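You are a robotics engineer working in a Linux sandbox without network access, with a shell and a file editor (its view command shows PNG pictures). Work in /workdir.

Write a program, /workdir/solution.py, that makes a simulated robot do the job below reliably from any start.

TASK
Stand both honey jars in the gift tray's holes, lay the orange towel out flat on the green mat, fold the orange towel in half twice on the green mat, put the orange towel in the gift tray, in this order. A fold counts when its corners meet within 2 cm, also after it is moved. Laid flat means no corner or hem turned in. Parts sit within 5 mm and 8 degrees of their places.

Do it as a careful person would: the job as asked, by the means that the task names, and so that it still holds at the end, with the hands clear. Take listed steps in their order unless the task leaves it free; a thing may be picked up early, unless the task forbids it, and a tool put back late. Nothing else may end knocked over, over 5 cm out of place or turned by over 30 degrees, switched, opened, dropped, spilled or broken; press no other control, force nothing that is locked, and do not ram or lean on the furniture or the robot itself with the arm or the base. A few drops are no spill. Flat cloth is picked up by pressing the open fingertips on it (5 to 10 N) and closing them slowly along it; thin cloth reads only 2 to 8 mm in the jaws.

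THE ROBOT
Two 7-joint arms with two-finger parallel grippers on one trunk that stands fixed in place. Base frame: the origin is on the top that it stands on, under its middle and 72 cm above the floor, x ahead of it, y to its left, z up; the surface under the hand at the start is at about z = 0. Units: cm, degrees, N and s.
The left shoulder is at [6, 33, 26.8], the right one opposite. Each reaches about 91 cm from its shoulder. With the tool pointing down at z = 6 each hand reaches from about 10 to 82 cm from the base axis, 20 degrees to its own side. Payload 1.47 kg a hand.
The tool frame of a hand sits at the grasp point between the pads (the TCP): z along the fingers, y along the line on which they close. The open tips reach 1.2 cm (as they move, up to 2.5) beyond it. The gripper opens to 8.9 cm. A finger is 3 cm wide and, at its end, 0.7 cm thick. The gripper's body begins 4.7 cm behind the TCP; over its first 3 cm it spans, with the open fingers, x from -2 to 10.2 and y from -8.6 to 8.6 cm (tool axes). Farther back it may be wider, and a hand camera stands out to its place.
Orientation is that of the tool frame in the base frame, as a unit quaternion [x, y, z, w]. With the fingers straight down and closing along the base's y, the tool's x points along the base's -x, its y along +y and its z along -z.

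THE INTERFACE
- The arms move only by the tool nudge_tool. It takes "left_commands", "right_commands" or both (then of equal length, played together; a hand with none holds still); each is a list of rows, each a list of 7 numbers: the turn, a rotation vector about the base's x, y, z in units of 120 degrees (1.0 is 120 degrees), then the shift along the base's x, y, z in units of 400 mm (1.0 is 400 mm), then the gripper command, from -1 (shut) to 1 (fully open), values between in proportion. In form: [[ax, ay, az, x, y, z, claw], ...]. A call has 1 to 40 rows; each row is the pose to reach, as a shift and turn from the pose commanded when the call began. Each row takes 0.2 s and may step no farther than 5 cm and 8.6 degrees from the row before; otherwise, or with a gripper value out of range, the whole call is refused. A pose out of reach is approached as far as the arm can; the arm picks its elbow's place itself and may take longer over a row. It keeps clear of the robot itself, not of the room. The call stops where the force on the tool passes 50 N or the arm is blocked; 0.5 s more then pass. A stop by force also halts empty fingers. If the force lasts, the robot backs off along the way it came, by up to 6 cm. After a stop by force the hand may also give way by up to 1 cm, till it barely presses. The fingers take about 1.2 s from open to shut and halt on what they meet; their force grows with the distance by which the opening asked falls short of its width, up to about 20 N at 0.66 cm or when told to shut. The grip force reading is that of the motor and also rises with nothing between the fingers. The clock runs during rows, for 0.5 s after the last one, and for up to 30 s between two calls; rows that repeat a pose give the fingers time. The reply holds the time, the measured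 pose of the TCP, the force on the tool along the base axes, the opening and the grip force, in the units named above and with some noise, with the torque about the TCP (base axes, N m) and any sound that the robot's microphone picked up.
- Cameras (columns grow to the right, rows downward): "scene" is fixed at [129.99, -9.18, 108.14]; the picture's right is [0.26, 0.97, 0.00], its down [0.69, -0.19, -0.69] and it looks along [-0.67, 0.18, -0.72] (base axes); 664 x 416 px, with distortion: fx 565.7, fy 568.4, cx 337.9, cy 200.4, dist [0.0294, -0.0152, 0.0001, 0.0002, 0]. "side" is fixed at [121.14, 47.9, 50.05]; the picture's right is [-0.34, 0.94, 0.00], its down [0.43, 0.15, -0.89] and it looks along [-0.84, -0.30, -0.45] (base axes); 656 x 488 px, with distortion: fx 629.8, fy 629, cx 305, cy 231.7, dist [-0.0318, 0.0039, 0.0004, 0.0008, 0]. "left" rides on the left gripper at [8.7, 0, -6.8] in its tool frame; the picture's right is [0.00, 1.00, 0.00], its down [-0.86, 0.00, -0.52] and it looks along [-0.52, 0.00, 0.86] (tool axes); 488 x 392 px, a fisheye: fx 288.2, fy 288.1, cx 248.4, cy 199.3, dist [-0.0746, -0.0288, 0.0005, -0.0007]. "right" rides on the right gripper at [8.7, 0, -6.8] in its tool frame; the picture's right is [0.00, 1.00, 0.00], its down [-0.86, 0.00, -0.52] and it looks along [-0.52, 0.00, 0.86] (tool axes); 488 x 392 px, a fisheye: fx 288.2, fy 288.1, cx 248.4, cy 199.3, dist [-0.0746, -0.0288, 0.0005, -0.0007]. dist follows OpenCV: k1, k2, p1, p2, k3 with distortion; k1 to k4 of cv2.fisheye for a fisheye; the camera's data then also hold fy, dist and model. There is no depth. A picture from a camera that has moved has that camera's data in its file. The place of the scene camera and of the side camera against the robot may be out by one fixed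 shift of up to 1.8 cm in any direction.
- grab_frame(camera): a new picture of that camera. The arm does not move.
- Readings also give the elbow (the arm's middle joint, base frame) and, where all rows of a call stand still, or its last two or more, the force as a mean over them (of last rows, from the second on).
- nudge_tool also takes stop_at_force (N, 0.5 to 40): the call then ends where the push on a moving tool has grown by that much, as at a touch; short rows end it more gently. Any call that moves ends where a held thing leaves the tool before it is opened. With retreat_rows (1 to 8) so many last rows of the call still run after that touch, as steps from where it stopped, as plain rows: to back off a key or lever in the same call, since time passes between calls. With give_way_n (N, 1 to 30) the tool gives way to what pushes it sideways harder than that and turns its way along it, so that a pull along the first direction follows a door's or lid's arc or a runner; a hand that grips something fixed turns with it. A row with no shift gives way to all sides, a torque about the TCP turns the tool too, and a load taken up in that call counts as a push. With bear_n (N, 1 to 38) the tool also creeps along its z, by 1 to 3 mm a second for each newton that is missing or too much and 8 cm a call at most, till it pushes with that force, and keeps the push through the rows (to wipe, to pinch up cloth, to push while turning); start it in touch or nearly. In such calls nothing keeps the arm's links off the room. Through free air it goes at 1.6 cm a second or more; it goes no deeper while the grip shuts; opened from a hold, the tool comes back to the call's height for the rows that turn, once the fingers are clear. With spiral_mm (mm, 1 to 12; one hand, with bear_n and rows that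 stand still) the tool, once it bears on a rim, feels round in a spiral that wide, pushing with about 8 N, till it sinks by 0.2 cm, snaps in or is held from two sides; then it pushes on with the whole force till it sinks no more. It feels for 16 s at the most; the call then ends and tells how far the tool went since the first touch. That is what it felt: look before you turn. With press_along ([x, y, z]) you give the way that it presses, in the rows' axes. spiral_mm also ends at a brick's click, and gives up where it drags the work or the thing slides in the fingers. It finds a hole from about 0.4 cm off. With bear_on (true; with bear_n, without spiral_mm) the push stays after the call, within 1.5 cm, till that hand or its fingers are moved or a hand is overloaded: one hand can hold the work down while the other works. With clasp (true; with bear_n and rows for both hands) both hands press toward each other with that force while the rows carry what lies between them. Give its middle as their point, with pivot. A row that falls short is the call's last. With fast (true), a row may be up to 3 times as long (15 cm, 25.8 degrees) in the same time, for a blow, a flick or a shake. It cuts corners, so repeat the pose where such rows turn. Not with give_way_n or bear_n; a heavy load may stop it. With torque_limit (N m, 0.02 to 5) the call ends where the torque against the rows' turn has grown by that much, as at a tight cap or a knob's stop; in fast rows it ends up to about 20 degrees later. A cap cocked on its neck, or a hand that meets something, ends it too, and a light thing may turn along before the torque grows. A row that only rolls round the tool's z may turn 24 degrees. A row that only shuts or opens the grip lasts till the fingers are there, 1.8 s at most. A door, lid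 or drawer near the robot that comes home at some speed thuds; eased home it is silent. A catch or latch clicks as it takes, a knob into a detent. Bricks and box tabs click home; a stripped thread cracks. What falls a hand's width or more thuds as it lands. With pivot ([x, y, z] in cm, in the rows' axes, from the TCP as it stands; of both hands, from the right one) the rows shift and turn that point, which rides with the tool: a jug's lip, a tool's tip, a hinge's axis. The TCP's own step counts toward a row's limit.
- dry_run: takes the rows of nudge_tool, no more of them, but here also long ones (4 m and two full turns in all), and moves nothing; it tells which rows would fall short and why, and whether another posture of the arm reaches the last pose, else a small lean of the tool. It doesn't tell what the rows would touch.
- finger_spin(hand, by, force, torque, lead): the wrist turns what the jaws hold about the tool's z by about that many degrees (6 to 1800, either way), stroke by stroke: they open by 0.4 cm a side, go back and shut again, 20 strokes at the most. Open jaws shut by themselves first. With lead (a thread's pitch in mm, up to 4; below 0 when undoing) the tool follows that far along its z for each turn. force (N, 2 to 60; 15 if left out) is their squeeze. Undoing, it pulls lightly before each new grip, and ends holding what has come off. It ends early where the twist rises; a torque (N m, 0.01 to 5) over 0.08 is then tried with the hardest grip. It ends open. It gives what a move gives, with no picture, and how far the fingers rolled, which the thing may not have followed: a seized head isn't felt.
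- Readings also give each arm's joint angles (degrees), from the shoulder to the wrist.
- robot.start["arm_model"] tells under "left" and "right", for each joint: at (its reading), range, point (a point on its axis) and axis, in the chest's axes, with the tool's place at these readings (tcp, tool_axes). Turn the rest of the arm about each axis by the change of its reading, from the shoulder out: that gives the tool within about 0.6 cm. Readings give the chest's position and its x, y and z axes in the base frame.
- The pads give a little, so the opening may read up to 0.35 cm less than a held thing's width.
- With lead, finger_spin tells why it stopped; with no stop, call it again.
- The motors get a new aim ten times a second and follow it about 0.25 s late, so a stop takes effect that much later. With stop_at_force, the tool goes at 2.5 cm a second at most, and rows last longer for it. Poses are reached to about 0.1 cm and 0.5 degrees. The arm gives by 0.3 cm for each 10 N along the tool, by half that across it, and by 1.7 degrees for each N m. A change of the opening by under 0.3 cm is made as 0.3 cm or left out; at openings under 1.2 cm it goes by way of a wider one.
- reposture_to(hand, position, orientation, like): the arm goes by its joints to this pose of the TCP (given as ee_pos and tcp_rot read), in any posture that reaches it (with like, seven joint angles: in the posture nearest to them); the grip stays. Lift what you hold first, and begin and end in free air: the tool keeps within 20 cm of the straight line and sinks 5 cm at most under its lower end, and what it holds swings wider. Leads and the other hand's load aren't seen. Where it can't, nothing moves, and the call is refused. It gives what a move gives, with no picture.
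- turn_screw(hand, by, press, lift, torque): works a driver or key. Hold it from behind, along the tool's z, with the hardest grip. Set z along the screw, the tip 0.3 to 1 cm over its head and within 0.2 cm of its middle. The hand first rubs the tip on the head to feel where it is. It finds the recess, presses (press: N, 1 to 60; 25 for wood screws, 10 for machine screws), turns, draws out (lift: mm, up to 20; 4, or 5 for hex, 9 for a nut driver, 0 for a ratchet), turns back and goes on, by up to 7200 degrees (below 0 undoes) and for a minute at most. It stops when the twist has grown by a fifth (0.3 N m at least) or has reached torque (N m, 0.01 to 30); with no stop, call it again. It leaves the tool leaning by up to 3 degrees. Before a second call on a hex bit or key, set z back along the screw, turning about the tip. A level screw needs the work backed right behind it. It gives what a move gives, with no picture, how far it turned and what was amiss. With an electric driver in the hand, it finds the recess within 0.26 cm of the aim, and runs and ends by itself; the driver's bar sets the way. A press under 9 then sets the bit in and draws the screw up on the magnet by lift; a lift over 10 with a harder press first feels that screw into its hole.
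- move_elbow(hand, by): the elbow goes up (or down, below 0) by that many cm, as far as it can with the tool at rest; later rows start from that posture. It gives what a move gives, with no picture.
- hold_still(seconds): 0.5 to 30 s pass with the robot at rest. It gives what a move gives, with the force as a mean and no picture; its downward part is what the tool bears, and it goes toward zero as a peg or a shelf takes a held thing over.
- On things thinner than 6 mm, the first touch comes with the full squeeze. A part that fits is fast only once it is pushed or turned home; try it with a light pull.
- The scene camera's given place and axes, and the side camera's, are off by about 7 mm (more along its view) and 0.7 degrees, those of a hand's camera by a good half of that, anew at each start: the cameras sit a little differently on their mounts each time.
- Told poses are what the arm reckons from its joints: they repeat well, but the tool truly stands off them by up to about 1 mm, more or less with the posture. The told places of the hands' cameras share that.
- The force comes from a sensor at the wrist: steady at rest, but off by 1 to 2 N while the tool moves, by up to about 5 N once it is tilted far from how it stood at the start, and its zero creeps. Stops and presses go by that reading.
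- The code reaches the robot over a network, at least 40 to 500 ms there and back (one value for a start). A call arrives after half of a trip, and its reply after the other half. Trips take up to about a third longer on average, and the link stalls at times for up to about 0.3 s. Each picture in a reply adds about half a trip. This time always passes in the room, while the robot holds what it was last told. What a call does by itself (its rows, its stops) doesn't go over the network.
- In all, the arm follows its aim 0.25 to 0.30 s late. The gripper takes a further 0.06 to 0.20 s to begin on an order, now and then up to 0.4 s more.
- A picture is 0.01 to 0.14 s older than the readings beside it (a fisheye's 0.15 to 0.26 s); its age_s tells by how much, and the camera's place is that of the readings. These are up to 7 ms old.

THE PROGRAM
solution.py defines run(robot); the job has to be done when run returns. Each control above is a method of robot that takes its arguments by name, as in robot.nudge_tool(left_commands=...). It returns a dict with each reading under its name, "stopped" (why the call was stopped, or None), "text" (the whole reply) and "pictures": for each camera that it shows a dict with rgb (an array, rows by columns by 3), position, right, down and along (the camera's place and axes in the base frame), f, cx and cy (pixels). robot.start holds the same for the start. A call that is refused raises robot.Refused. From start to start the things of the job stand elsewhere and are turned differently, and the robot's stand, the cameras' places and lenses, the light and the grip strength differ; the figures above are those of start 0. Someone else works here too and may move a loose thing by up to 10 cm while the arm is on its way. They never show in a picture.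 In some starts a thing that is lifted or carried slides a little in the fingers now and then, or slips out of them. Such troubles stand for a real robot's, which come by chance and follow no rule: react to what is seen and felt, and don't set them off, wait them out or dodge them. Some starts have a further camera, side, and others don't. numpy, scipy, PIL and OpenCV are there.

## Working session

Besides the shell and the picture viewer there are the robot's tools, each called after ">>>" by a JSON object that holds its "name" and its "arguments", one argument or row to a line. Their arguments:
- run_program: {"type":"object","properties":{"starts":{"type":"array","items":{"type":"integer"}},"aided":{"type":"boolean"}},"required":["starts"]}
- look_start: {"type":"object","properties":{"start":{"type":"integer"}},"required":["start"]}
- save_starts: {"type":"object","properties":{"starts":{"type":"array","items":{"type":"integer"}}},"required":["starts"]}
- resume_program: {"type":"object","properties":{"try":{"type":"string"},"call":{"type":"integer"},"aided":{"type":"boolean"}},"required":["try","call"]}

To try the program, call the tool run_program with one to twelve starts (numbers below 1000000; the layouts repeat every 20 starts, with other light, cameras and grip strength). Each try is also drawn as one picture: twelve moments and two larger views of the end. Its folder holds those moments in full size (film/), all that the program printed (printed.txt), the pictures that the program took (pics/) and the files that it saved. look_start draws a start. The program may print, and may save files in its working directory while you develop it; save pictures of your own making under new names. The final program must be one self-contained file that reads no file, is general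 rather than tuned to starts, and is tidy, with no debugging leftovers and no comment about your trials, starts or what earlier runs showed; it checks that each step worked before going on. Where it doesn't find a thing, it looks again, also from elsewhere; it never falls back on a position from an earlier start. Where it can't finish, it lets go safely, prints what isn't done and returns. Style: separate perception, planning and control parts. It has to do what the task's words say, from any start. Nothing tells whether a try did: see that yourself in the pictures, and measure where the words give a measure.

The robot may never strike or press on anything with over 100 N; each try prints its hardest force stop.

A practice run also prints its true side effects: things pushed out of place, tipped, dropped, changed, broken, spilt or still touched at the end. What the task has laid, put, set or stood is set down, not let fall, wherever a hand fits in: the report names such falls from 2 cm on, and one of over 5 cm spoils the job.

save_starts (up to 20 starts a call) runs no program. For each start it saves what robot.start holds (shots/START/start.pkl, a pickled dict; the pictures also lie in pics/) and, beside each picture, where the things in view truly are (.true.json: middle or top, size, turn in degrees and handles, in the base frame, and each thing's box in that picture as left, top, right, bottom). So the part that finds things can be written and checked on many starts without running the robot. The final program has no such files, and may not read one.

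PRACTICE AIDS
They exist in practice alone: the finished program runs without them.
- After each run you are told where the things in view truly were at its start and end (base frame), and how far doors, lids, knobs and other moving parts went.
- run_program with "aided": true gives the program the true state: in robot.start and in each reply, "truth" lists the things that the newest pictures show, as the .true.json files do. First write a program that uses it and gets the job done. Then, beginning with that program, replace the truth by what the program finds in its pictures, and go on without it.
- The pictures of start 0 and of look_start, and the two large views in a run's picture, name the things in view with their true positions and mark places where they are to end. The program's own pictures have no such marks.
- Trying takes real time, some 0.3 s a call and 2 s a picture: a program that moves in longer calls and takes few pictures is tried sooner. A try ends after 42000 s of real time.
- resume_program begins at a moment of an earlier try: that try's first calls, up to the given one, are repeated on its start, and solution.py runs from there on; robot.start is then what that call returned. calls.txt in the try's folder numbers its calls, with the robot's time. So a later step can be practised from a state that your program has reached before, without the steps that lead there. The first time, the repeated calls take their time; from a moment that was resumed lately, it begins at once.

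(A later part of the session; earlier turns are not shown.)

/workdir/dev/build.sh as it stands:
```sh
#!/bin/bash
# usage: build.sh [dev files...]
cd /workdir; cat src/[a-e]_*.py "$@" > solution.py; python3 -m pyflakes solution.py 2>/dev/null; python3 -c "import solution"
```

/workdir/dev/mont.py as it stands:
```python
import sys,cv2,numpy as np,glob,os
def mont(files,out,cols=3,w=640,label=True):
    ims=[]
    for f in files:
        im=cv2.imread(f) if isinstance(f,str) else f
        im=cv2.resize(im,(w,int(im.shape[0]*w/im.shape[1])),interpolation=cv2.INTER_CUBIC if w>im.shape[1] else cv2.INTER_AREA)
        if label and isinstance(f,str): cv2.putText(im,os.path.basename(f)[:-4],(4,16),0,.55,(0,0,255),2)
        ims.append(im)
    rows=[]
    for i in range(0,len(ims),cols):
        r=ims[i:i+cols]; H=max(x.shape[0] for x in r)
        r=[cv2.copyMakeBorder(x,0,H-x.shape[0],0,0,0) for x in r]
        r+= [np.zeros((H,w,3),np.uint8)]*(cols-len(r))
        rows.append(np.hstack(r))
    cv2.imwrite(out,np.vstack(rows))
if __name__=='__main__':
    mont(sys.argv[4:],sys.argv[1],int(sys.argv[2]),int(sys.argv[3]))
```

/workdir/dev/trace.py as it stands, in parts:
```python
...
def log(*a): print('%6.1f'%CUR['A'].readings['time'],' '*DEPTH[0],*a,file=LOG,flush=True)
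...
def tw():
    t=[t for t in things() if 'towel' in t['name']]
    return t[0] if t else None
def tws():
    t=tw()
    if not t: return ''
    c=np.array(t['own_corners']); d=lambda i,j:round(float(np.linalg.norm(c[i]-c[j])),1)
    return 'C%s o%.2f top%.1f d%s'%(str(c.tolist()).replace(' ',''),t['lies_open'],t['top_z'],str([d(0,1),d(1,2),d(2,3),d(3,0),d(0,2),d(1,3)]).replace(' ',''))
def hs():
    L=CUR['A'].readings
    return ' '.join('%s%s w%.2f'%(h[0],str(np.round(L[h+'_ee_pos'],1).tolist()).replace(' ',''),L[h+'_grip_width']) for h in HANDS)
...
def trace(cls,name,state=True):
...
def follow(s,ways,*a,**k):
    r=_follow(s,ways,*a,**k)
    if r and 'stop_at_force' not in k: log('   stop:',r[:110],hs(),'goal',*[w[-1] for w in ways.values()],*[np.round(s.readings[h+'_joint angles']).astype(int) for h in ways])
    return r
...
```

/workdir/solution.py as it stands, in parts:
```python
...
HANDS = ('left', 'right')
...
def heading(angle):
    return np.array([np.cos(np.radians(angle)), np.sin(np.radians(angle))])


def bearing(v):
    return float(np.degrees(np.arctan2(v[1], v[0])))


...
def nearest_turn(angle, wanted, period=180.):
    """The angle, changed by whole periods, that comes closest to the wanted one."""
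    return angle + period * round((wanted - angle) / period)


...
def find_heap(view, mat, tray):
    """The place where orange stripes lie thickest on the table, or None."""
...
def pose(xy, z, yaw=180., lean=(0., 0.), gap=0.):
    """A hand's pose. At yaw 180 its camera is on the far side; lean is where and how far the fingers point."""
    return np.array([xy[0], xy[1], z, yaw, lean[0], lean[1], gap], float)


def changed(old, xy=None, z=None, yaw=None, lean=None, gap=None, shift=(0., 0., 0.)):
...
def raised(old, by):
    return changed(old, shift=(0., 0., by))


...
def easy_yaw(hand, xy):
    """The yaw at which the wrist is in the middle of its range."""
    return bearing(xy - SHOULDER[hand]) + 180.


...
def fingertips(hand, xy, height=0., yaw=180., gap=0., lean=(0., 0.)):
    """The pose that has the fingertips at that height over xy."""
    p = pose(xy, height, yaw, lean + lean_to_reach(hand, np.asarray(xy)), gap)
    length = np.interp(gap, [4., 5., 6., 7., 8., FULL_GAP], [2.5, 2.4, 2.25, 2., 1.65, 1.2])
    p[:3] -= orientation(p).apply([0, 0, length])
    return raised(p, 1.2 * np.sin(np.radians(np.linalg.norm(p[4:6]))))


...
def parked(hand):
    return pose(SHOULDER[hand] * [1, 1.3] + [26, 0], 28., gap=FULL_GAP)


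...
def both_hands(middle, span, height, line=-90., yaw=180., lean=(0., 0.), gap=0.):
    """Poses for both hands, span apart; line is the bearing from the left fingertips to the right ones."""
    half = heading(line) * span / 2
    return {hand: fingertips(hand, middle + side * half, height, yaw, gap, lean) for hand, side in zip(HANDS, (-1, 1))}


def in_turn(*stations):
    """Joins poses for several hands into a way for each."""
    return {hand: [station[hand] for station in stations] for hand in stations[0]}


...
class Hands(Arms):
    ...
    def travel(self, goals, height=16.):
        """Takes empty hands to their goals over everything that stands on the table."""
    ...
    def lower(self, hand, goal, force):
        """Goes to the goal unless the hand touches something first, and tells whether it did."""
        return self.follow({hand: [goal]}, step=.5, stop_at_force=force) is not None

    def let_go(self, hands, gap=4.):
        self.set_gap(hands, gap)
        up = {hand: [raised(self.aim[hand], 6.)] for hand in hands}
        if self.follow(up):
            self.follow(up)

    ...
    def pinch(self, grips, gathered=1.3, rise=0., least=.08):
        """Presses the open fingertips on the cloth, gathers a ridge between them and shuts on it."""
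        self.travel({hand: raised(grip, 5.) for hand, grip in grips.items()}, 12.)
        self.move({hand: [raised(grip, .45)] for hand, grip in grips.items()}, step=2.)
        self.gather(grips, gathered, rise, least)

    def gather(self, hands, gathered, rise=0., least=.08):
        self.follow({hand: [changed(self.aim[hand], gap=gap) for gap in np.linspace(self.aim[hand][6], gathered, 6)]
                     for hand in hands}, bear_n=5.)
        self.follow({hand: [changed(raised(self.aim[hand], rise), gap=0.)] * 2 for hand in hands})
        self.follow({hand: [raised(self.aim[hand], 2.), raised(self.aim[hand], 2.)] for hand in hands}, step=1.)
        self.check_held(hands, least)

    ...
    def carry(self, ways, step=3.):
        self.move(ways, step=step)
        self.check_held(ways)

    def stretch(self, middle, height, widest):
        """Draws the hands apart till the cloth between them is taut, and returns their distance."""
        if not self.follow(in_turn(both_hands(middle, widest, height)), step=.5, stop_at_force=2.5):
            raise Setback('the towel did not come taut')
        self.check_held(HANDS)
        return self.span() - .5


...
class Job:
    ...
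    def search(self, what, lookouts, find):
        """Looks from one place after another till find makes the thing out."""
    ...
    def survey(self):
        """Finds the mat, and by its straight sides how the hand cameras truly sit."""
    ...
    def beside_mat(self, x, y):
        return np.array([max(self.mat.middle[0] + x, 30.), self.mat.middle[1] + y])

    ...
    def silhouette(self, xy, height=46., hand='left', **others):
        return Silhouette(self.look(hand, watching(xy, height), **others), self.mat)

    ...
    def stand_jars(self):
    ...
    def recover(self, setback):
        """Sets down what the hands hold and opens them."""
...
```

```bash
cd /workdir; cut -c1-260 runs/029_start0/log.txt | head -50; for s in 1 7 9; do echo == $s; grep -E '!!|stop:' runs/029_start$s/log.txt | cut -c1-250; done
```

```text
  39.5  survey 
  45.7  locate_tray 
  54.5    loose_jars [42.6 30.5] [42.  20.2]
  66.0    take_jar  l[42.6,30.6,6.4] w5.19 r[32.0,-43.0,28.0] w8.89 C[[38.7,-31.2,0.6],[40.2,-22.8,0.1],[61.4,-16.7,0.7],[45.2,-26.2,5.6]] o0.20 top5.6 d[8.5,22.1,19.4,9.6,26.9,8.2]
  73.5    seat_jar  l[29.9,54.9,6.8] w5.19 r[32.0,-43.0,28.0] w8.89 C[[38.7,-31.2,0.6],[40.2,-22.8,0.1],[61.4,-16.7,0.7],[45.2,-26.2,5.6]] o0.20 top5.6 d[8.5,22.1,19.4,9.6,26.9,8.2]
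  76.5    let_go  l[29.8,54.9,12.8] w6.71 r[32.0,-43.0,28.0] w8.89 C[[38.7,-31.2,0.6],[40.2,-22.8,0.1],[61.4,-16.7,0.7],[45.2,-26.2,5.6]] o0.20 top5.6 d[8.5,22.1,19.4,9.6,26.9,8.2]
  76.5   move_jar 
  78.9  fill_hole 
  85.3    loose_jars [42.  20.2]
  95.9    take_jar  l[42.0,20.2,6.3] w5.17 r[32.0,-42.9,28.0] w8.89 C[[38.7,-31.2,0.6],[40.2,-22.8,0.1],[61.4,-16.7,0.7],[45.2,-26.2,5.6]] o0.20 top5.6 d[8.5,22.1,19.4,9.6,26.9,8.2]
 102.4    seat_jar  l[29.9,41.0,6.8] w5.17 r[32.0,-42.9,28.0] w8.89 C[[38.7,-31.2,0.6],[40.2,-22.8,0.1],[61.4,-16.7,0.7],[45.2,-26.2,5.6]] o0.20 top5.6 d[8.5,22.1,19.4,9.6,26.9,8.2]
 105.5    let_go  l[29.9,41.0,12.8] w6.71 r[32.0,-42.9,28.0] w8.89 C[[38.7,-31.2,0.6],[40.2,-22.8,0.1],[61.4,-16.7,0.7],[45.2,-26.2,5.6]] o0.20 top5.6 d[8.5,22.1,19.4,9.6,26.9,8.2]
 105.5   move_jar 
 107.9  fill_hole 
 127.9     gather  l[32.0,42.9,28.0] w8.89 r[51.6,-18.2,4.5] w0.88 C[[38.1,-31.2,0.1],[40.0,-22.9,0.1],[60.2,-19.7,1.3],[46.5,-24.6,3.7]] o0.16 top5.8 d[8.5,20.5,14.7,11.3,24.9,7.6]
 142.1     let_go  l[32.0,42.9,28.0] w8.89 r[40.0,-27.6,10.1] w5.96 C[[41.4,-2.5,0.2],[33.7,-9.2,2.6],[48.4,-28.9,2.7],[33.5,-27.7,0.2]] o0.32 top6.2 d[10.5,24.6,15.2,26.4,27.4,18.7]
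 146.1     tip [41.2 -2.8] [-0.1 -1. ]
 146.1    trail_out [41.2 -2.8] [-0.1 -1. ]
 163.1        stop: stopped in row 4 (left hand): the held thing left the tool; the commanded pose is now the measured one l[40.9,-5.3,4.5] w0.09 r[32.0,-42.8,28.0] w8.89 goal [ 40.9  -5.4   4.7 172.4   0.3  -0.3   0. ] [  9  32  41 116 -31  43  61]
 163.1    gather  l[40.9,-5.3,4.5] w0.09 r[32.0,-42.8,28.0] w8.89 C[[41.0,-2.6,0.1],[33.7,-9.0,2.6],[48.4,-28.8,2.7],[33.5,-27.7,0.2]] o0.32 top6.2 d[10.0,24.7,15.1,26.2,27.3,18.9]
 175.1    tip [ 49.  -14.5] [-0.8  0.6]
 192.8    gather  l[35.0,33.0,29.0] w0.09 r[46.9,-13.1,4.4] w0.29 C[[43.3,-3.5,0.1],[34.5,-8.9,2.5],[48.7,-28.1,2.4],[33.5,-27.7,0.2]] o0.30 top6.1 d[10.6,23.9,15.4,26.1,25.3,19.0]
 201.1    !! stretch the towel did not come taut l[51.0,33.0,32.5] w0.09 r[51.1,-22.0,32.6] w0.29 C[[57.6,-24.4,22.0],[46.1,-12.1,4.3],[39.6,-16.9,0.1],[48.2,-18.4,2.1]] o0.13 top31.2 d[24.4,9.1,9.0,22.8,29.3,7.0]
 216.2   let_go  l[51.0,33.0,9.5] w3.96 r[51.0,-22.0,3.5] w0.29 C[[52.3,-15.5,2.7],[43.6,-13.6,0.1],[39.9,-16.6,0.1],[55.8,-18.3,0.1]] o0.17 top6.8 d[9.3,4.8,16.0,5.2,12.7,13.1]
 218.8   let_go  l[51.0,33.0,9.6] w3.96 r[51.0,-22.0,9.5] w3.96 C[[52.8,-14.1,2.5],[44.8,-13.8,0.1],[40.8,-16.4,0.1],[56.5,-20.6,0.1]] o0.19 top6.5 d[8.4,4.8,16.3,7.9,12.5,13.5]
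 218.8  recover  l[51.0,33.0,9.6] w3.96 r[51.0,-22.0,9.5] w3.96 C[[52.8,-14.1,2.5],[44.8,-13.8,0.1],[40.8,-16.4,0.1],[56.5,-20.6,0.1]] o0.19 top6.5 d[8.4,4.8,16.3,7.9,12.5,13.5]
 238.7     gather  l[32.0,42.9,28.0] w8.84 r[50.0,-24.1,5.0] w0.84 C[[54.9,-16.1,3.2],[45.8,-12.5,0.1],[41.7,-14.7,0.1],[55.2,-20.3,1.2]] o0.16 top7.0 d[10.3,4.7,14.7,4.7,13.6,12.3]
 252.2     let_go  l[32.0,42.9,28.0] w8.84 r[39.9,-27.6,10.1] w6.01 C[[47.8,-17.8,2.4],[31.2,-13.1,0.1],[44.6,-12.9,0.9],[47.1,-25.0,1.2]] o0.24 top5.8 d[17.4,13.4,12.4,7.3,6.0,19.9]
 256.3    !! trail_out the towel is not on the mat l[33.1,2.4,37.4] w8.84 r[32.0,-42.9,28.0] w8.89 C[[47.8,-17.8,2.4],[31.2,-13.1,0.1],[44.6,-12.9,0.9],[47.1,-25.0,1.2]] o0.24 top5.8 d[17.4,13.4,12.4,7.3,6.0,19.9]
 259.5   let_go  l[33.0,2.5,43.4] w8.84 r[32.0,-42.9,27.9] w8.89 C[[47.8,-17.8,2.4],[31.2,-13.1,0.1],[44.6,-12.9,0.9],[47.1,-25.0,1.2]] o0.24 top5.8 d[17.4,13.4,12.4,7.3,6.0,19.9]
 262.1   let_go  l[33.0,2.5,43.4] w8.84 r[32.0,-42.9,34.0] w8.89 C[[47.8,-17.8,2.4],[31.2,-13.1,0.1],[44.6,-12.9,0.9],[47.1,-25.0,1.2]] o0.24 top5.8 d[17.4,13.4,12.4,7.3,6.0,19.9]
 262.1  recover  l[33.0,2.5,43.4] w8.84 r[32.0,-42.9,34.0] w8.89 C[[47.8,-17.8,2.4],[31.2,-13.1,0.1],[44.6,-12.9,0.9],[47.1,-25.0,1.2]] o0.24 top5.8 d[17.4,13.4,12.4,7.3,6.0,19.9]
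 285.9     gather  l[32.0,42.9,28.0] w8.84 r[44.0,-24.5,4.6] w0.48 C[[48.1,-21.1,0.9],[31.4,-13.1,0.1],[43.7,-15.3,0.1],[47.7,-23.3,2.7]] o0.22 top6.4 d[18.5,12.5,9.3,2.9,7.3,19.4]
 299.5     let_go  l[32.0,42.8,28.0] w8.84 r[40.0,-27.6,10.0] w6.05 C[[44.7,-23.2,1.3],[29.1,-9.1,0.1],[38.4,-17.0,0.5],[44.5,-32.1,0.3]] o0.21 top5.6 d[21.1,12.2,16.3,9.0,8.9,27.7]
 303.6     tip [31.6 -6.7] [-0. -1.]
 303.6    trail_out [31.6 -6.7] [-0. -1.]
 316.6    gather  l[31.5,-9.1,4.6] w0.40 r[32.1,-42.9,28.0] w8.89 C[[44.7,-23.4,1.2],[29.2,-9.9,0.1],[38.8,-16.8,1.1],[43.8,-32.2,0.2]] o0.21 top5.9 d[20.6,11.9,16.2,8.9,8.9,26.7]
 328.6    tip [41.  16.6] [0.1 1. ]
 340.7    gather  l[35.0,32.9,29.0] w0.40 r[41.2,19.1,4.5] w0.44 C[[42.1,35.7,9.3],[33.4,34.2,23.4],[46.1,19.0,1.9],[34.6,21.1,0.6]] o0.15 top28.4 d[16.6,29.2,11.8,18.6,18.7,26.3]
 346.1    stretch 33.93 l[51.1,22.6,32.6] w0.40 r[50.9,-11.8,32.5] w0.40 C[[54.5,6.7,22.2],[49.5,22.9,26.9],[55.7,-11.3,29.8],[48.8,-14.2,13.0]] o0.20 top32.0 d[17.6,34.9,18.4,23.5,19.6,39.6]
 346.1   !! take_long_hem the hands do not hold opposite corners l[51.1,22.6,32.6] w0.40 r[50.9,-11.8,32.5] w0.40 C[[54.5,6.7,22.2],[49.5,22.9,26.9],[55.7,-11.3,29.8],[48.8,-14.2,13.0]] o0.20 top32.0 d[17.6,34.9,18.4,23.5,19.6,39.6]
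 362.1   let_go  l[50.9,22.6,9.6] w4.00 r[51.1,-11.9,3.8] w0.40 C[[56.6,5.6,0.1],[48.7,22.1,0.1],[55.6,-10.8,1.2],[50.7,-13.9,0.2]] o0.26 top4.3 d[18.3,33.6,5.9,20.4,16.5,36.1]
 365.3   let_go  l[51.0,22.6,9.6] w4.00 r[51.0,-11.8,9.7] w4.00 C[[56.6,5.6,0.1],[48.7,22.1,0.1],[55.7,-12.6,0.6],[50.8,-13.2,0.4]] o0.27 top4.2 d[18.3,35.4,4.9,19.7,18.2,35.4]
 365.3  recover  l[51.0,22.6,9.6] w4.00 r[51.0,-11.8,9.7] w4.00 C[[56.6,5.6,0.1],[48.7,22.1,0.1],[55.7,-12.6,0.6],[50.8,-13.2,0.4]] o0.27 top4.2 d[18.3,35.4,4.9,19.7,18.2,35.4]
 369.2  END l[32.0,42.9,28.0] w8.89 r[32.0,-42.9,28.0] w8.84 C[[56.6,5.6,0.1],[48.7,22.1,0.1],[55.7,-12.6,0.6],[50.8,-13.2,0.4]] o0.27 top4.2 d[18.3,35.4,4.9,19.7,18.2,35.4] cpu 4
== 1
 167.2   !! take_long_hem the hands do not hold opposite corners l[51.1,24.8,32.5] w0.41 r[51.0,-13.9,32.5] w0.29 C[[52.0,25.0,25.7],[50.4,21.5,14.4],[48.4,-15.0,28.1],[55.9,-8.7,11.5]] o0.23 top32.7 d[11.9,39.0,19.3,36.8,40.2,30.8]
 257.1   !! take_long_hem the hands do not hold opposite corners l[51.0,23.5,32.5] w0.36 r[51.0,-12.7,32.4] w0.36 C[[51.5,23.7,28.7],[48.3,5.1,14.5],[56.5,-15.0,20.3],[51.0,-3.5,3.9]] o0.14 top32.5 d[23.6,22.5,20.8,36.8,39.9,13.9]
 349.8   !! take_long_hem the hands do not hold opposite corners l[51.0,23.3,32.5] w0.29 r[51.0,-12.3,32.4] w0.41 C[[45.7,-15.0,24.1],[53.8,-10.1,17.0],[50.4,23.3,31.3],[49.3,11.5,8.2]] o0.23 top32.2 d[11.8,36.5,26.0,31.1,39.3,23.8]
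== 7
  63.0    !! take_jar the jar is not in the fingers l[23.9,31.7,6.3] w0.00 r[32.0,-42.9,28.0] w8.88 C[[18.7,-26.2,0.6],[20.3,-17.8,0.1],[41.4,-11.7,0.7],[25.2,-21.2,5.6]] o0.20 top5.6 d[8.6,22.0,19.4,9.6,26.9,8.1]
 207.8   !! take_long_hem the hands do not hold opposite corners l[39.9,28.2,32.5] w0.53 r[39.8,-7.2,32.4] w0.31 C[[38.7,29.9,29.2],[37.8,26.8,12.3],[32.9,-12.5,25.3],[42.9,-7.3,20.1]] o0.24 top32.5 d[17.2,41.7,12.4,38.5,43.0,35.4]
 368.3    !! gather the towel is not in the fingers l[28.2,28.7,4.5] w0.00 r[29.2,-6.9,4.6] w0.17 C[[27.3,-9.8,0.1],[44.3,-9.6,0.1],[39.5,30.1,2.1],[26.6,30.1,0.1]] o0.48 top3.8 d[17.0,40.0,13.1,39.9,41.8,43.5]
 450.1   !! take_long_hem the hands do not hold opposite corners l[39.9,31.9,32.4] w0.41 r[39.9,-11.0,32.4] w0.48 C[[34.6,21.2,9.9],[39.4,32.1,29.9],[44.9,-0.8,12.4],[42.8,-11.1,27.3]] o0.24 top32.0 d[23.3,37.7,18.2,37.6,24.4,43.4]
== 9
 186.6   !! take_long_hem the hands do not hold opposite corners l[49.5,29.6,32.5] w0.28 r[49.5,-9.1,32.5] w0.24 C[[56.0,27.9,24.3],[46.8,33.3,16.1],[47.5,-4.9,3.7],[48.6,-9.1,32.8]] o0.26 top32.8 d[13.5,40.2,29.4,38.7,39.7,45.6]
 248.0    !! gather the towel is not in the fingers l[35.0,-5.6,4.8] w0.00 r[32.0,-43.0,28.0] w8.88 C[[37.4,-1.3,0.1],[37.1,-5.4,0.1],[28.7,-9.3,2.9],[36.6,-13.0,0.1]] o0.21 top4.5 d[4.1,9.7,9.2,11.7,12.1,7.6]
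 286.8    !! trail_out the towel is not on the mat l[26.1,7.2,37.4] w8.88 r[31.9,-43.0,28.0] w8.88 C[[35.5,-6.4,0.3],[37.7,-8.9,0.3],[31.0,-12.6,1.5],[31.6,-8.8,0.1]] o0.18 top6.3 d[3.3,7.7,4.1,4.6,7.8,6.1]
```

```bash
cd /workdir && python3 dev/mont.py dev/m.png 5 380 $(ls runs/029_start0/pics/*png | grep -v /000_ | tail -n +14 | head -15)
```

```text
(no output)
```

View /workdir/dev/m.png

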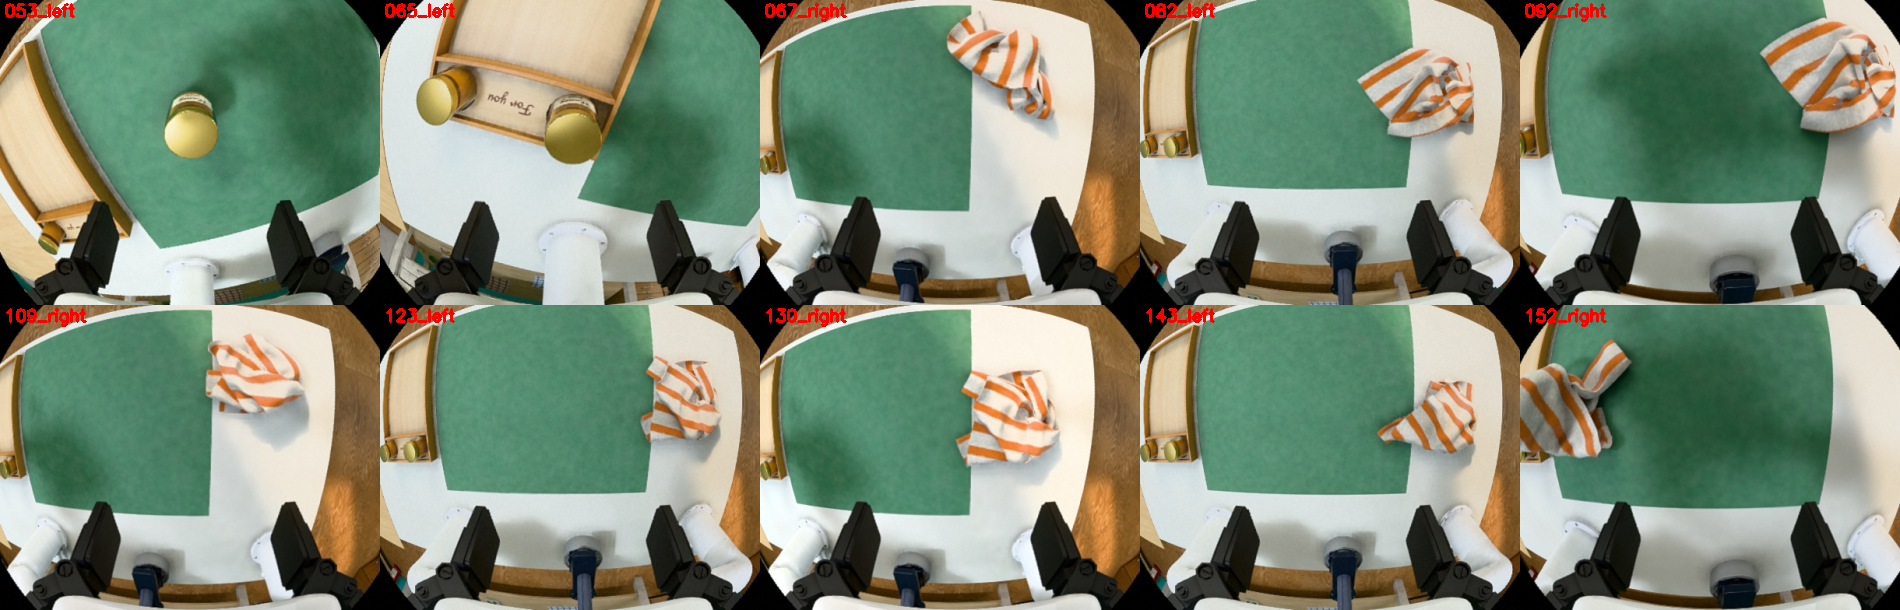

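```bash
cd /workdir && for s in 1 7 9; do echo == $s; awk '$1>105' runs/029_start$s/log.txt | grep -vE 'recover|trail_out|fill_hole|move_jar' | sed 's/  */ /g' | cut -c1-200 | head -$([ $s = 7 ] && echo 30 || echo 9); done; python3 dev/mont.py dev/m.png 5 380 $(ls runs/029_start1/pics/*png | grep -v /000_ | tail -n +16 | head -5) $(ls runs/029_start9/pics/*png | grep -v /000_ | tail -n +16 | head -5) $(ls runs/029_start7/pics/*png | grep -v /000_ | tail -n +20 | head -10)
```

```text
== 1
 109.3 gather l[32.0,42.9,28.0] w8.88 r[48.0,-17.0,4.7] w0.60 C[[33.9,-31.3,0.4],[35.0,-23.0,0.1],[55.4,-16.7,1.1],[42.2,-26.3,3.4]] o0.19 top6.1 d[8.4,21.4,16.5,10.1,26.0,8.6]
 121.4 let_go l[32.0,42.9,28.0] w8.88 r[35.1,-27.5,10.0] w6.00 C[[40.0,-4.7,0.1],[30.3,-5.9,1.9],[42.5,-26.2,0.1],[26.9,-22.5,0.1]] o0.32 top4.4 d[9.9,23.8,16.0,22.1,21.6,17.0]
 125.2 tip [37.4 2.8] [ 0. -1.]
 135.9 gather l[37.4,0.3,4.6] w0.41 r[32.0,-42.9,28.0] w8.88 C[[39.4,-2.7,0.1],[28.8,-4.8,1.3],[42.9,-24.9,0.1],[26.3,-21.9,0.2]] o0.33 top4.8 d[10.9,24.6,16.9,23.2,22.5,17.3]
 147.1 tip [30.7 15.2] [-0.1 1. ]
 161.3 gather l[35.0,32.9,29.0] w0.41 r[30.4,17.8,4.3] w0.29 C[[35.8,33.4,21.9],[34.7,35.9,10.6],[29.1,17.1,0.4],[45.8,23.2,0.1]] o0.21 top29.2 d[11.6,22.1,17.8,26.1,27.8,19.9]
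 167.2 stretch 38.16 l[51.1,24.8,32.5] w0.41 r[51.0,-13.9,32.5] w0.29 C[[52.0,25.0,25.7],[50.4,21.5,14.4],[48.4,-15.0,28.1],[55.9,-8.7,11.5]] o0.23 top32.7 d[11.9,39.0,19.3,36.8,40.2,30.8]
 167.2 !! take_long_hem the hands do not hold opposite corners l[51.1,24.8,32.5] w0.41 r[51.0,-13.9,32.5] w0.29 C[[52.0,25.0,25.7],[50.4,21.5,14.4],[48.4,-15.0,28.1],[55.9,-8.7,11.5]] o0.23 top32.7 d[
 181.5 let_go l[51.0,24.8,9.5] w4.01 r[51.0,-14.0,3.5] w0.29 C[[51.6,26.7,0.5],[48.3,21.5,0.1],[48.4,-12.3,0.1],[57.5,-7.5,0.1]] o0.36 top3.8 d[6.2,33.8,10.3,34.7,39.1,30.4]
== 7
 111.8 loose_jars [20.9 20.7]
 124.0 take_jar l[20.8,20.6,6.4] w5.11 r[32.0,-43.0,28.0] w8.88 C[[18.7,-26.2,0.6],[20.3,-17.8,0.1],[41.4,-11.7,0.7],[25.2,-21.2,5.6]] o0.20 top5.6 d[8.6,22.0,19.4,9.6,26.9,8.1]
 132.1 seat_jar l[10.0,60.0,6.8] w5.11 r[32.0,-43.0,28.0] w8.88 C[[18.7,-26.2,0.6],[20.3,-17.8,0.1],[41.4,-11.7,0.7],[25.2,-21.2,5.6]] o0.20 top5.6 d[8.6,22.0,19.4,9.6,26.9,8.1]
 134.8 let_go l[10.0,60.0,12.9] w6.67 r[32.0,-43.0,28.0] w8.88 C[[18.7,-26.2,0.6],[20.3,-17.8,0.1],[41.4,-11.7,0.7],[25.2,-21.2,5.6]] o0.20 top5.6 d[8.6,22.0,19.4,9.6,26.9,8.1]
 155.3 gather l[32.0,43.0,28.0] w8.88 r[32.6,-12.1,4.9] w1.39 C[[19.2,-26.3,0.3],[20.0,-18.0,0.1],[40.5,-14.5,1.8],[25.9,-19.8,4.6]] o0.17 top6.2 d[8.3,20.9,15.8,10.3,24.4,7.6]
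 165.9 let_go l[32.0,43.0,28.0] w8.88 r[33.0,-22.5,10.0] w6.00 C[[34.5,1.5,0.1],[25.7,-1.3,1.8],[41.4,-23.0,2.3],[26.4,-23.9,0.2]] o0.34 top5.5 d[9.4,26.8,15.2,26.7,25.5,22.7]
 169.4 tip [37.7 6. ] [-0.2 -1. ]
 180.7 gather l[37.1,3.4,4.4] w0.48 r[32.0,-42.9,28.0] w8.88 C[[35.3,3.2,1.2],[26.2,0.9,1.2],[41.3,-21.8,2.5],[26.5,-22.1,0.2]] o0.32 top5.6 d[9.4,27.3,15.0,26.8,25.7,23.0]
 192.2 tip [37.8 15.1] [0.1 1. ]
 203.1 gather l[35.0,33.0,29.0] w0.48 r[38.0,17.7,4.5] w0.31 C[[33.7,34.6,25.5],[35.3,36.0,9.5],[33.0,18.4,0.1],[39.2,23.4,0.3]] o0.17 top29.0 d[16.1,20.1,8.0,28.1,30.1,16.1]
 207.8 stretch 34.81 l[39.9,28.2,32.5] w0.53 r[39.8,-7.2,32.4] w0.31 C[[38.7,29.9,29.2],[37.8,26.8,12.3],[32.9,-12.5,25.3],[42.9,-7.3,20.1]] o0.24 top32.5 d[17.2,41.7,12.4,38.5,43.0,35.4]
 207.8 !! take_long_hem the hands do not hold opposite corners l[39.9,28.2,32.5] w0.53 r[39.8,-7.2,32.4] w0.31 C[[38.7,29.9,29.2],[37.8,26.8,12.3],[32.9,-12.5,25.3],[42.9,-7.3,20.1]] o0.24 top32.5 d[1
 222.4 let_go l[39.9,28.2,9.5] w4.01 r[40.0,-7.3,3.6] w0.31 C[[38.2,30.8,0.1],[36.8,26.9,0.1],[32.8,-10.1,0.1],[40.7,-4.1,0.4]] o0.30 top3.1 d[4.1,37.2,9.9,35.0,41.3,31.2]
 224.7 let_go l[39.9,28.2,9.6] w4.01 r[39.8,-7.2,9.5] w4.03 C[[38.2,30.8,0.1],[36.8,26.9,0.1],[32.5,-10.3,0.1],[40.7,-4.1,0.4]] o0.31 top3.2 d[4.1,37.4,10.3,35.0,41.5,31.2]
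 242.6 gather l[32.0,42.9,28.0] w8.88 r[37.7,21.3,4.6] w1.15 C[[35.1,28.7,0.1],[36.4,25.3,0.1],[32.8,-9.8,0.1],[40.5,-2.5,0.4]] o0.29 top4.6 d[3.6,35.3,10.6,31.7,38.6,28.1]
 253.4 let_go l[32.0,42.9,28.0] w8.88 r[33.0,-22.5,10.0] w6.00 C[[31.0,-13.9,1.3],[31.9,-17.6,1.2],[26.6,6.1,0.3],[38.6,0.9,0.1]] o0.28 top4.4 d[3.8,24.3,13.1,16.7,20.5,19.7]
 256.9 tip [26.1 6.3] [-0.1 -1. ]
 272.8 gather l[25.8,3.7,4.6] w0.24 r[32.0,-42.9,28.0] w8.88 C[[30.7,-13.0,1.3],[31.5,-16.8,1.2],[25.4,5.1,2.2],[38.8,1.3,0.1]] o0.28 top4.4 d[3.9,22.8,14.1,16.5,18.9,19.5]
 284.2 tip [29.7 5.2] [-0.2 1. ]
 299.8 gather l[35.0,33.0,29.0] w0.24 r[29.2,7.6,4.7] w0.43 C[[27.0,9.1,0.1],[35.5,17.7,1.2],[33.3,34.5,26.2],[36.2,34.1,0.1]] o0.22 top27.2 d[12.1,30.2,26.3,26.6,37.0,16.5]
 306.0 stretch 43.71 l[39.9,32.6,32.6] w0.29 r[39.9,-11.6,32.4] w0.43 C[[38.0,-12.0,26.9],[43.4,-1.0,11.8],[37.7,33.6,29.2],[37.3,14.6,5.7]] o0.16 top32.5 d[19.4,39.1,30.2,34.0,45.7,17.8]
 314.1 let_go l[25.1,32.4,3.4] w0.24 r[25.0,-11.4,9.4] w3.96 C[[23.0,-10.8,0.1],[35.7,0.4,0.1],[23.5,33.9,1.2],[37.3,15.5,0.5]] o0.39 top4.2 d[16.9,35.7,23.0,29.9,44.7,15.2]
 316.6 tip [35.6 0.3] [-1. 0.2]
 333.7 gather l[25.0,32.4,3.4] w0.24 r[33.1,0.8,4.5] w0.31 C[[23.1,-10.8,0.1],[33.7,0.8,1.1],[23.5,33.9,1.2],[37.7,15.9,0.4]] o0.39 top3.9 d[15.7,34.6,22.9,30.4,44.7,15.6]
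 340.1 stretch 36.02 l[28.0,30.8,36.5] w0.19 r[28.0,-5.8,36.5] w0.31 C[[20.0,-8.8,7.7],[28.0,-6.4,33.1],[24.3,31.7,33.2],[28.5,31.5,3.4]] o0.12 top35.0 d[26.7,38.3,30.1,41.4,48.1,48.2]
 340.1 take_long_hem 36.02
 348.7 let_go l[42.0,29.5,9.3] w4.01 r[41.8,-6.4,9.3] w4.01 C[[28.7,-10.4,0.9],[44.6,-8.3,0.1],[38.8,30.1,1.5],[27.3,30.9,0.1]] o0.49 top3.8 d[16.1,38.9,11.6,41.3,41.7,42.8]
 352.5 tip [27.3 30.9] [ 0.7 -0.7]
 352.5 tip [28.5 -9.2] [0.7 0.7]
 368.3 !! gather the towel is not in the fingers l[28.2,28.7,4.5] w0.00 r[29.2,-6.9,4.6] w0.17 C[[27.3,-9.8,0.1],[44.3,-9.6,0.1],[39.5,30.1,2.1],[26.6,30.1,0.1]] o0.48 top3.8 d[17.0,40.0,13.1,39.9,41.
== 9
 122.4 gather l[32.1,42.9,28.0] w8.88 r[42.5,-11.7,4.8] w1.16 C[[29.3,-26.4,0.4],[29.9,-18.2,0.1],[50.3,-12.7,0.6],[36.2,-20.3,4.5]] o0.17 top6.0 d[8.2,21.1,16.5,10.1,25.1,8.0]
 133.6 let_go l[32.0,42.9,28.0] w8.88 r[33.0,-22.8,10.0] w6.00 C[[35.9,0.8,0.1],[26.5,-7.5,0.1],[41.2,-21.8,0.9],[25.6,-20.5,0.2]] o0.34 top5.3 d[12.5,20.5,15.7,23.7,23.2,13.0]
 137.1 tip [39.1 6. ] [-0.1 -1. ]
 153.6 gather l[39.0,3.6,4.8] w0.28 r[32.0,-42.9,28.0] w8.88 C[[37.1,1.4,0.1],[26.2,-6.1,0.1],[41.5,-21.0,0.9],[25.8,-20.0,0.2]] o0.33 top5.3 d[13.2,21.4,15.7,24.2,22.8,13.9]
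 165.1 tip [36. 12.6] [0. 1.]
 181.1 gather l[35.0,33.0,28.9] w0.28 r[36.1,15.2,4.4] w0.24 C[[35.3,36.2,20.2],[30.6,36.6,12.7],[34.0,23.2,1.2],[35.2,15.2,4.8]] o0.15 top28.0 d[8.9,18.0,8.9,26.0,23.1,23.3]
 186.6 stretch 38.13 l[49.5,29.6,32.5] w0.28 r[49.5,-9.1,32.5] w0.24 C[[56.0,27.9,24.3],[46.8,33.3,16.1],[47.5,-4.9,3.7],[48.6,-9.1,32.8]] o0.26 top32.8 d[13.5,40.2,29.4,38.7,39.7,45.6]
 186.6 !! take_long_hem the hands do not hold opposite corners l[49.5,29.6,32.5] w0.28 r[49.5,-9.1,32.5] w0.24 C[[56.0,27.9,24.3],[46.8,33.3,16.1],[47.5,-4.9,3.7],[48.6,-9.1,32.8]] o0.26 top32.8 d[13.
 201.3 let_go l[49.6,29.6,9.6] w3.96 r[49.5,-9.1,3.5] w0.24 C[[56.2,26.5,-8.5],[48.4,27.0,0.1],[46.3,-4.8,0.1],[48.6,-9.1,3.8]] o0.36 top3.8 d[11.6,31.9,6.1,38.4,33.9,36.3]
```

View /workdir/dev/m.png

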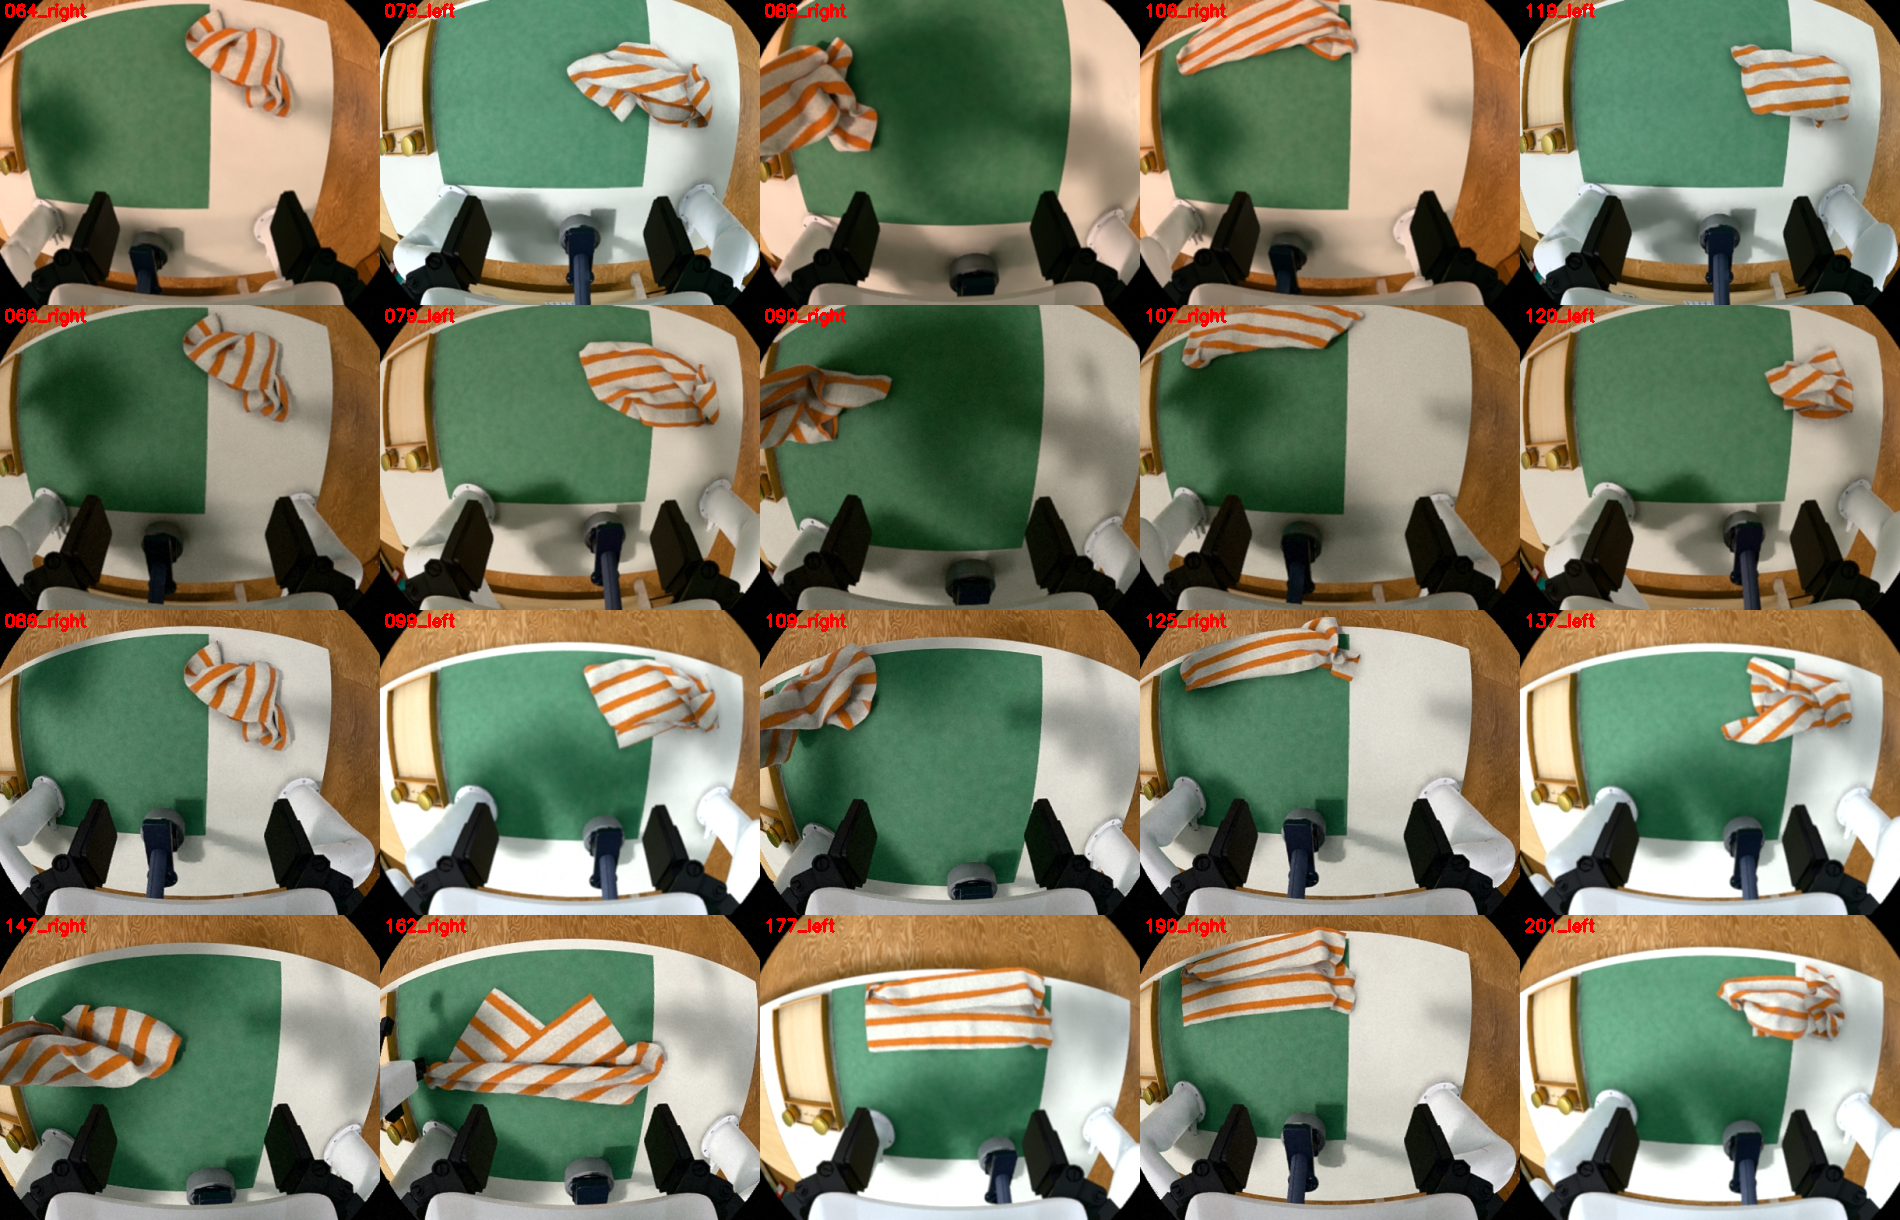

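```bash
cd /workdir && grep high runs/028_start0/log.txt | cut -c1-200
cat > dev/x2.py <<'EOF'
S=int(os.getcwd().split('start')[-1]) if 'start' in os.getcwd() else 0
def shake(H,h,amp,axis):
    p=H.aim[h]; d=np.zeros(3); d[axis]=amp
    H.follow({h:[changed(p,shift=-d),p]*4+[p]*5},step=14.,fast=True)
def tl(H,tag): log(tag,hs(),tws())
def _run(robot):
    J=Job(robot); H=J.hands; J.survey(); J.stand_jars()
    k=S%12; SH=(0,1,2)[k%3]; ALONG=(k//3)%2; slope=(.5,.3)[k//6]
    log('variant shake',SH,'along',ALONG,'slope',slope)
    def ptip(hand,tip,inward):
        at=tip+2.5*inward
        yaw=nearest_turn(bearing(inward)+90*(1-ALONG),(easy_yaw(hand,at)+180)/2)
        H.pinch({hand:fingertips(hand,at,0.,yaw,4. if ALONG else 4.5)})
    x,y=np.clip(J.mat.middle[0],33.,40.),J.mat.middle[1]
    for rep in range(2):
      try:
        heap=J.search('the towel',[(J.beside_mat(a,b),44) for a,b in ((5,-22),(5,5))],lambda view: find_heap(view,J.mat,J.tray))
        grip=fingertips('right',heap,.3,180.,7.)
        H.travel({'left':parked('left'),'right':raised(grip,7.)}); H.lower('right',grip,4.); H.gather(['right'],2.)
        top=pose((x,y-25),46.)
        H.carry({'right':[raised(H.aim['right'],15.),top,top,top,top]}); tl(H,'hang1'); robot.grab_frame(camera='scene')
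        if SH: shake(H,'right',10,(2,1)[SH-1]); tl(H,'shaken'); robot.grab_frame(camera='scene')
        L=46-min(c[2] for c in tw()['own_corners'])
        H.carry({'right':[pose((x,y-25),L+1),pose((x,y-3),L+1-22*slope)]}); tl(H,'drag')
        H.carry({'right':[pose((x,y+19),4.)]}); H.let_go(['right'],6.)
        tip,inw=J.silhouette((x,y),right=parked('right')).tip(heading(-90))
        ptip('left',tip,inw)
        top=pose((35,10),56.)
        H.carry({'left':[raised(H.aim['left'],8.),top,top,top,top]}); tl(H,'hang2'); robot.grab_frame(camera='scene')
        if SH: shake(H,'left',10,(2,1)[SH-1]); tl(H,'shaken'); robot.grab_frame(camera='scene')
        L=56-min(c[2] for c in tw()['own_corners'])
        H.carry({'left':[pose((35,6),min(L+1,53)),pose((35,20),L+1-14*slope)]}); tl(H,'drag')
        H.carry({'left':[pose((35,36),L-20)]}); tl(H,'drag')
        tip,inw=J.silhouette((36,4),32.,'right').tip(heading(-90))
        ptip('right',tip,inw)
        start=np.array([x,y-5.])
        H.carry(in_turn(both_hands(start,32.,30.))); span=H.stretch(start,30.,55.); robot.grab_frame(camera='scene')
        H.carry(in_turn(both_hands(start,25.,1.))); H.let_go(HANDS)
      except Setback as e: log('SETBACK',e); J.recover(e)
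EOF
dev/build.sh dev/trace.py dev/x2.py
```

```text
  dry high (35, 10) 57 0 OK
  dry high (40, 15) 57 30 OK
  dry high (40, 15) 58 45 OK
  dry high (45, 10) 50 0 OK
  dry high (45, 10) 58 50 OK
```

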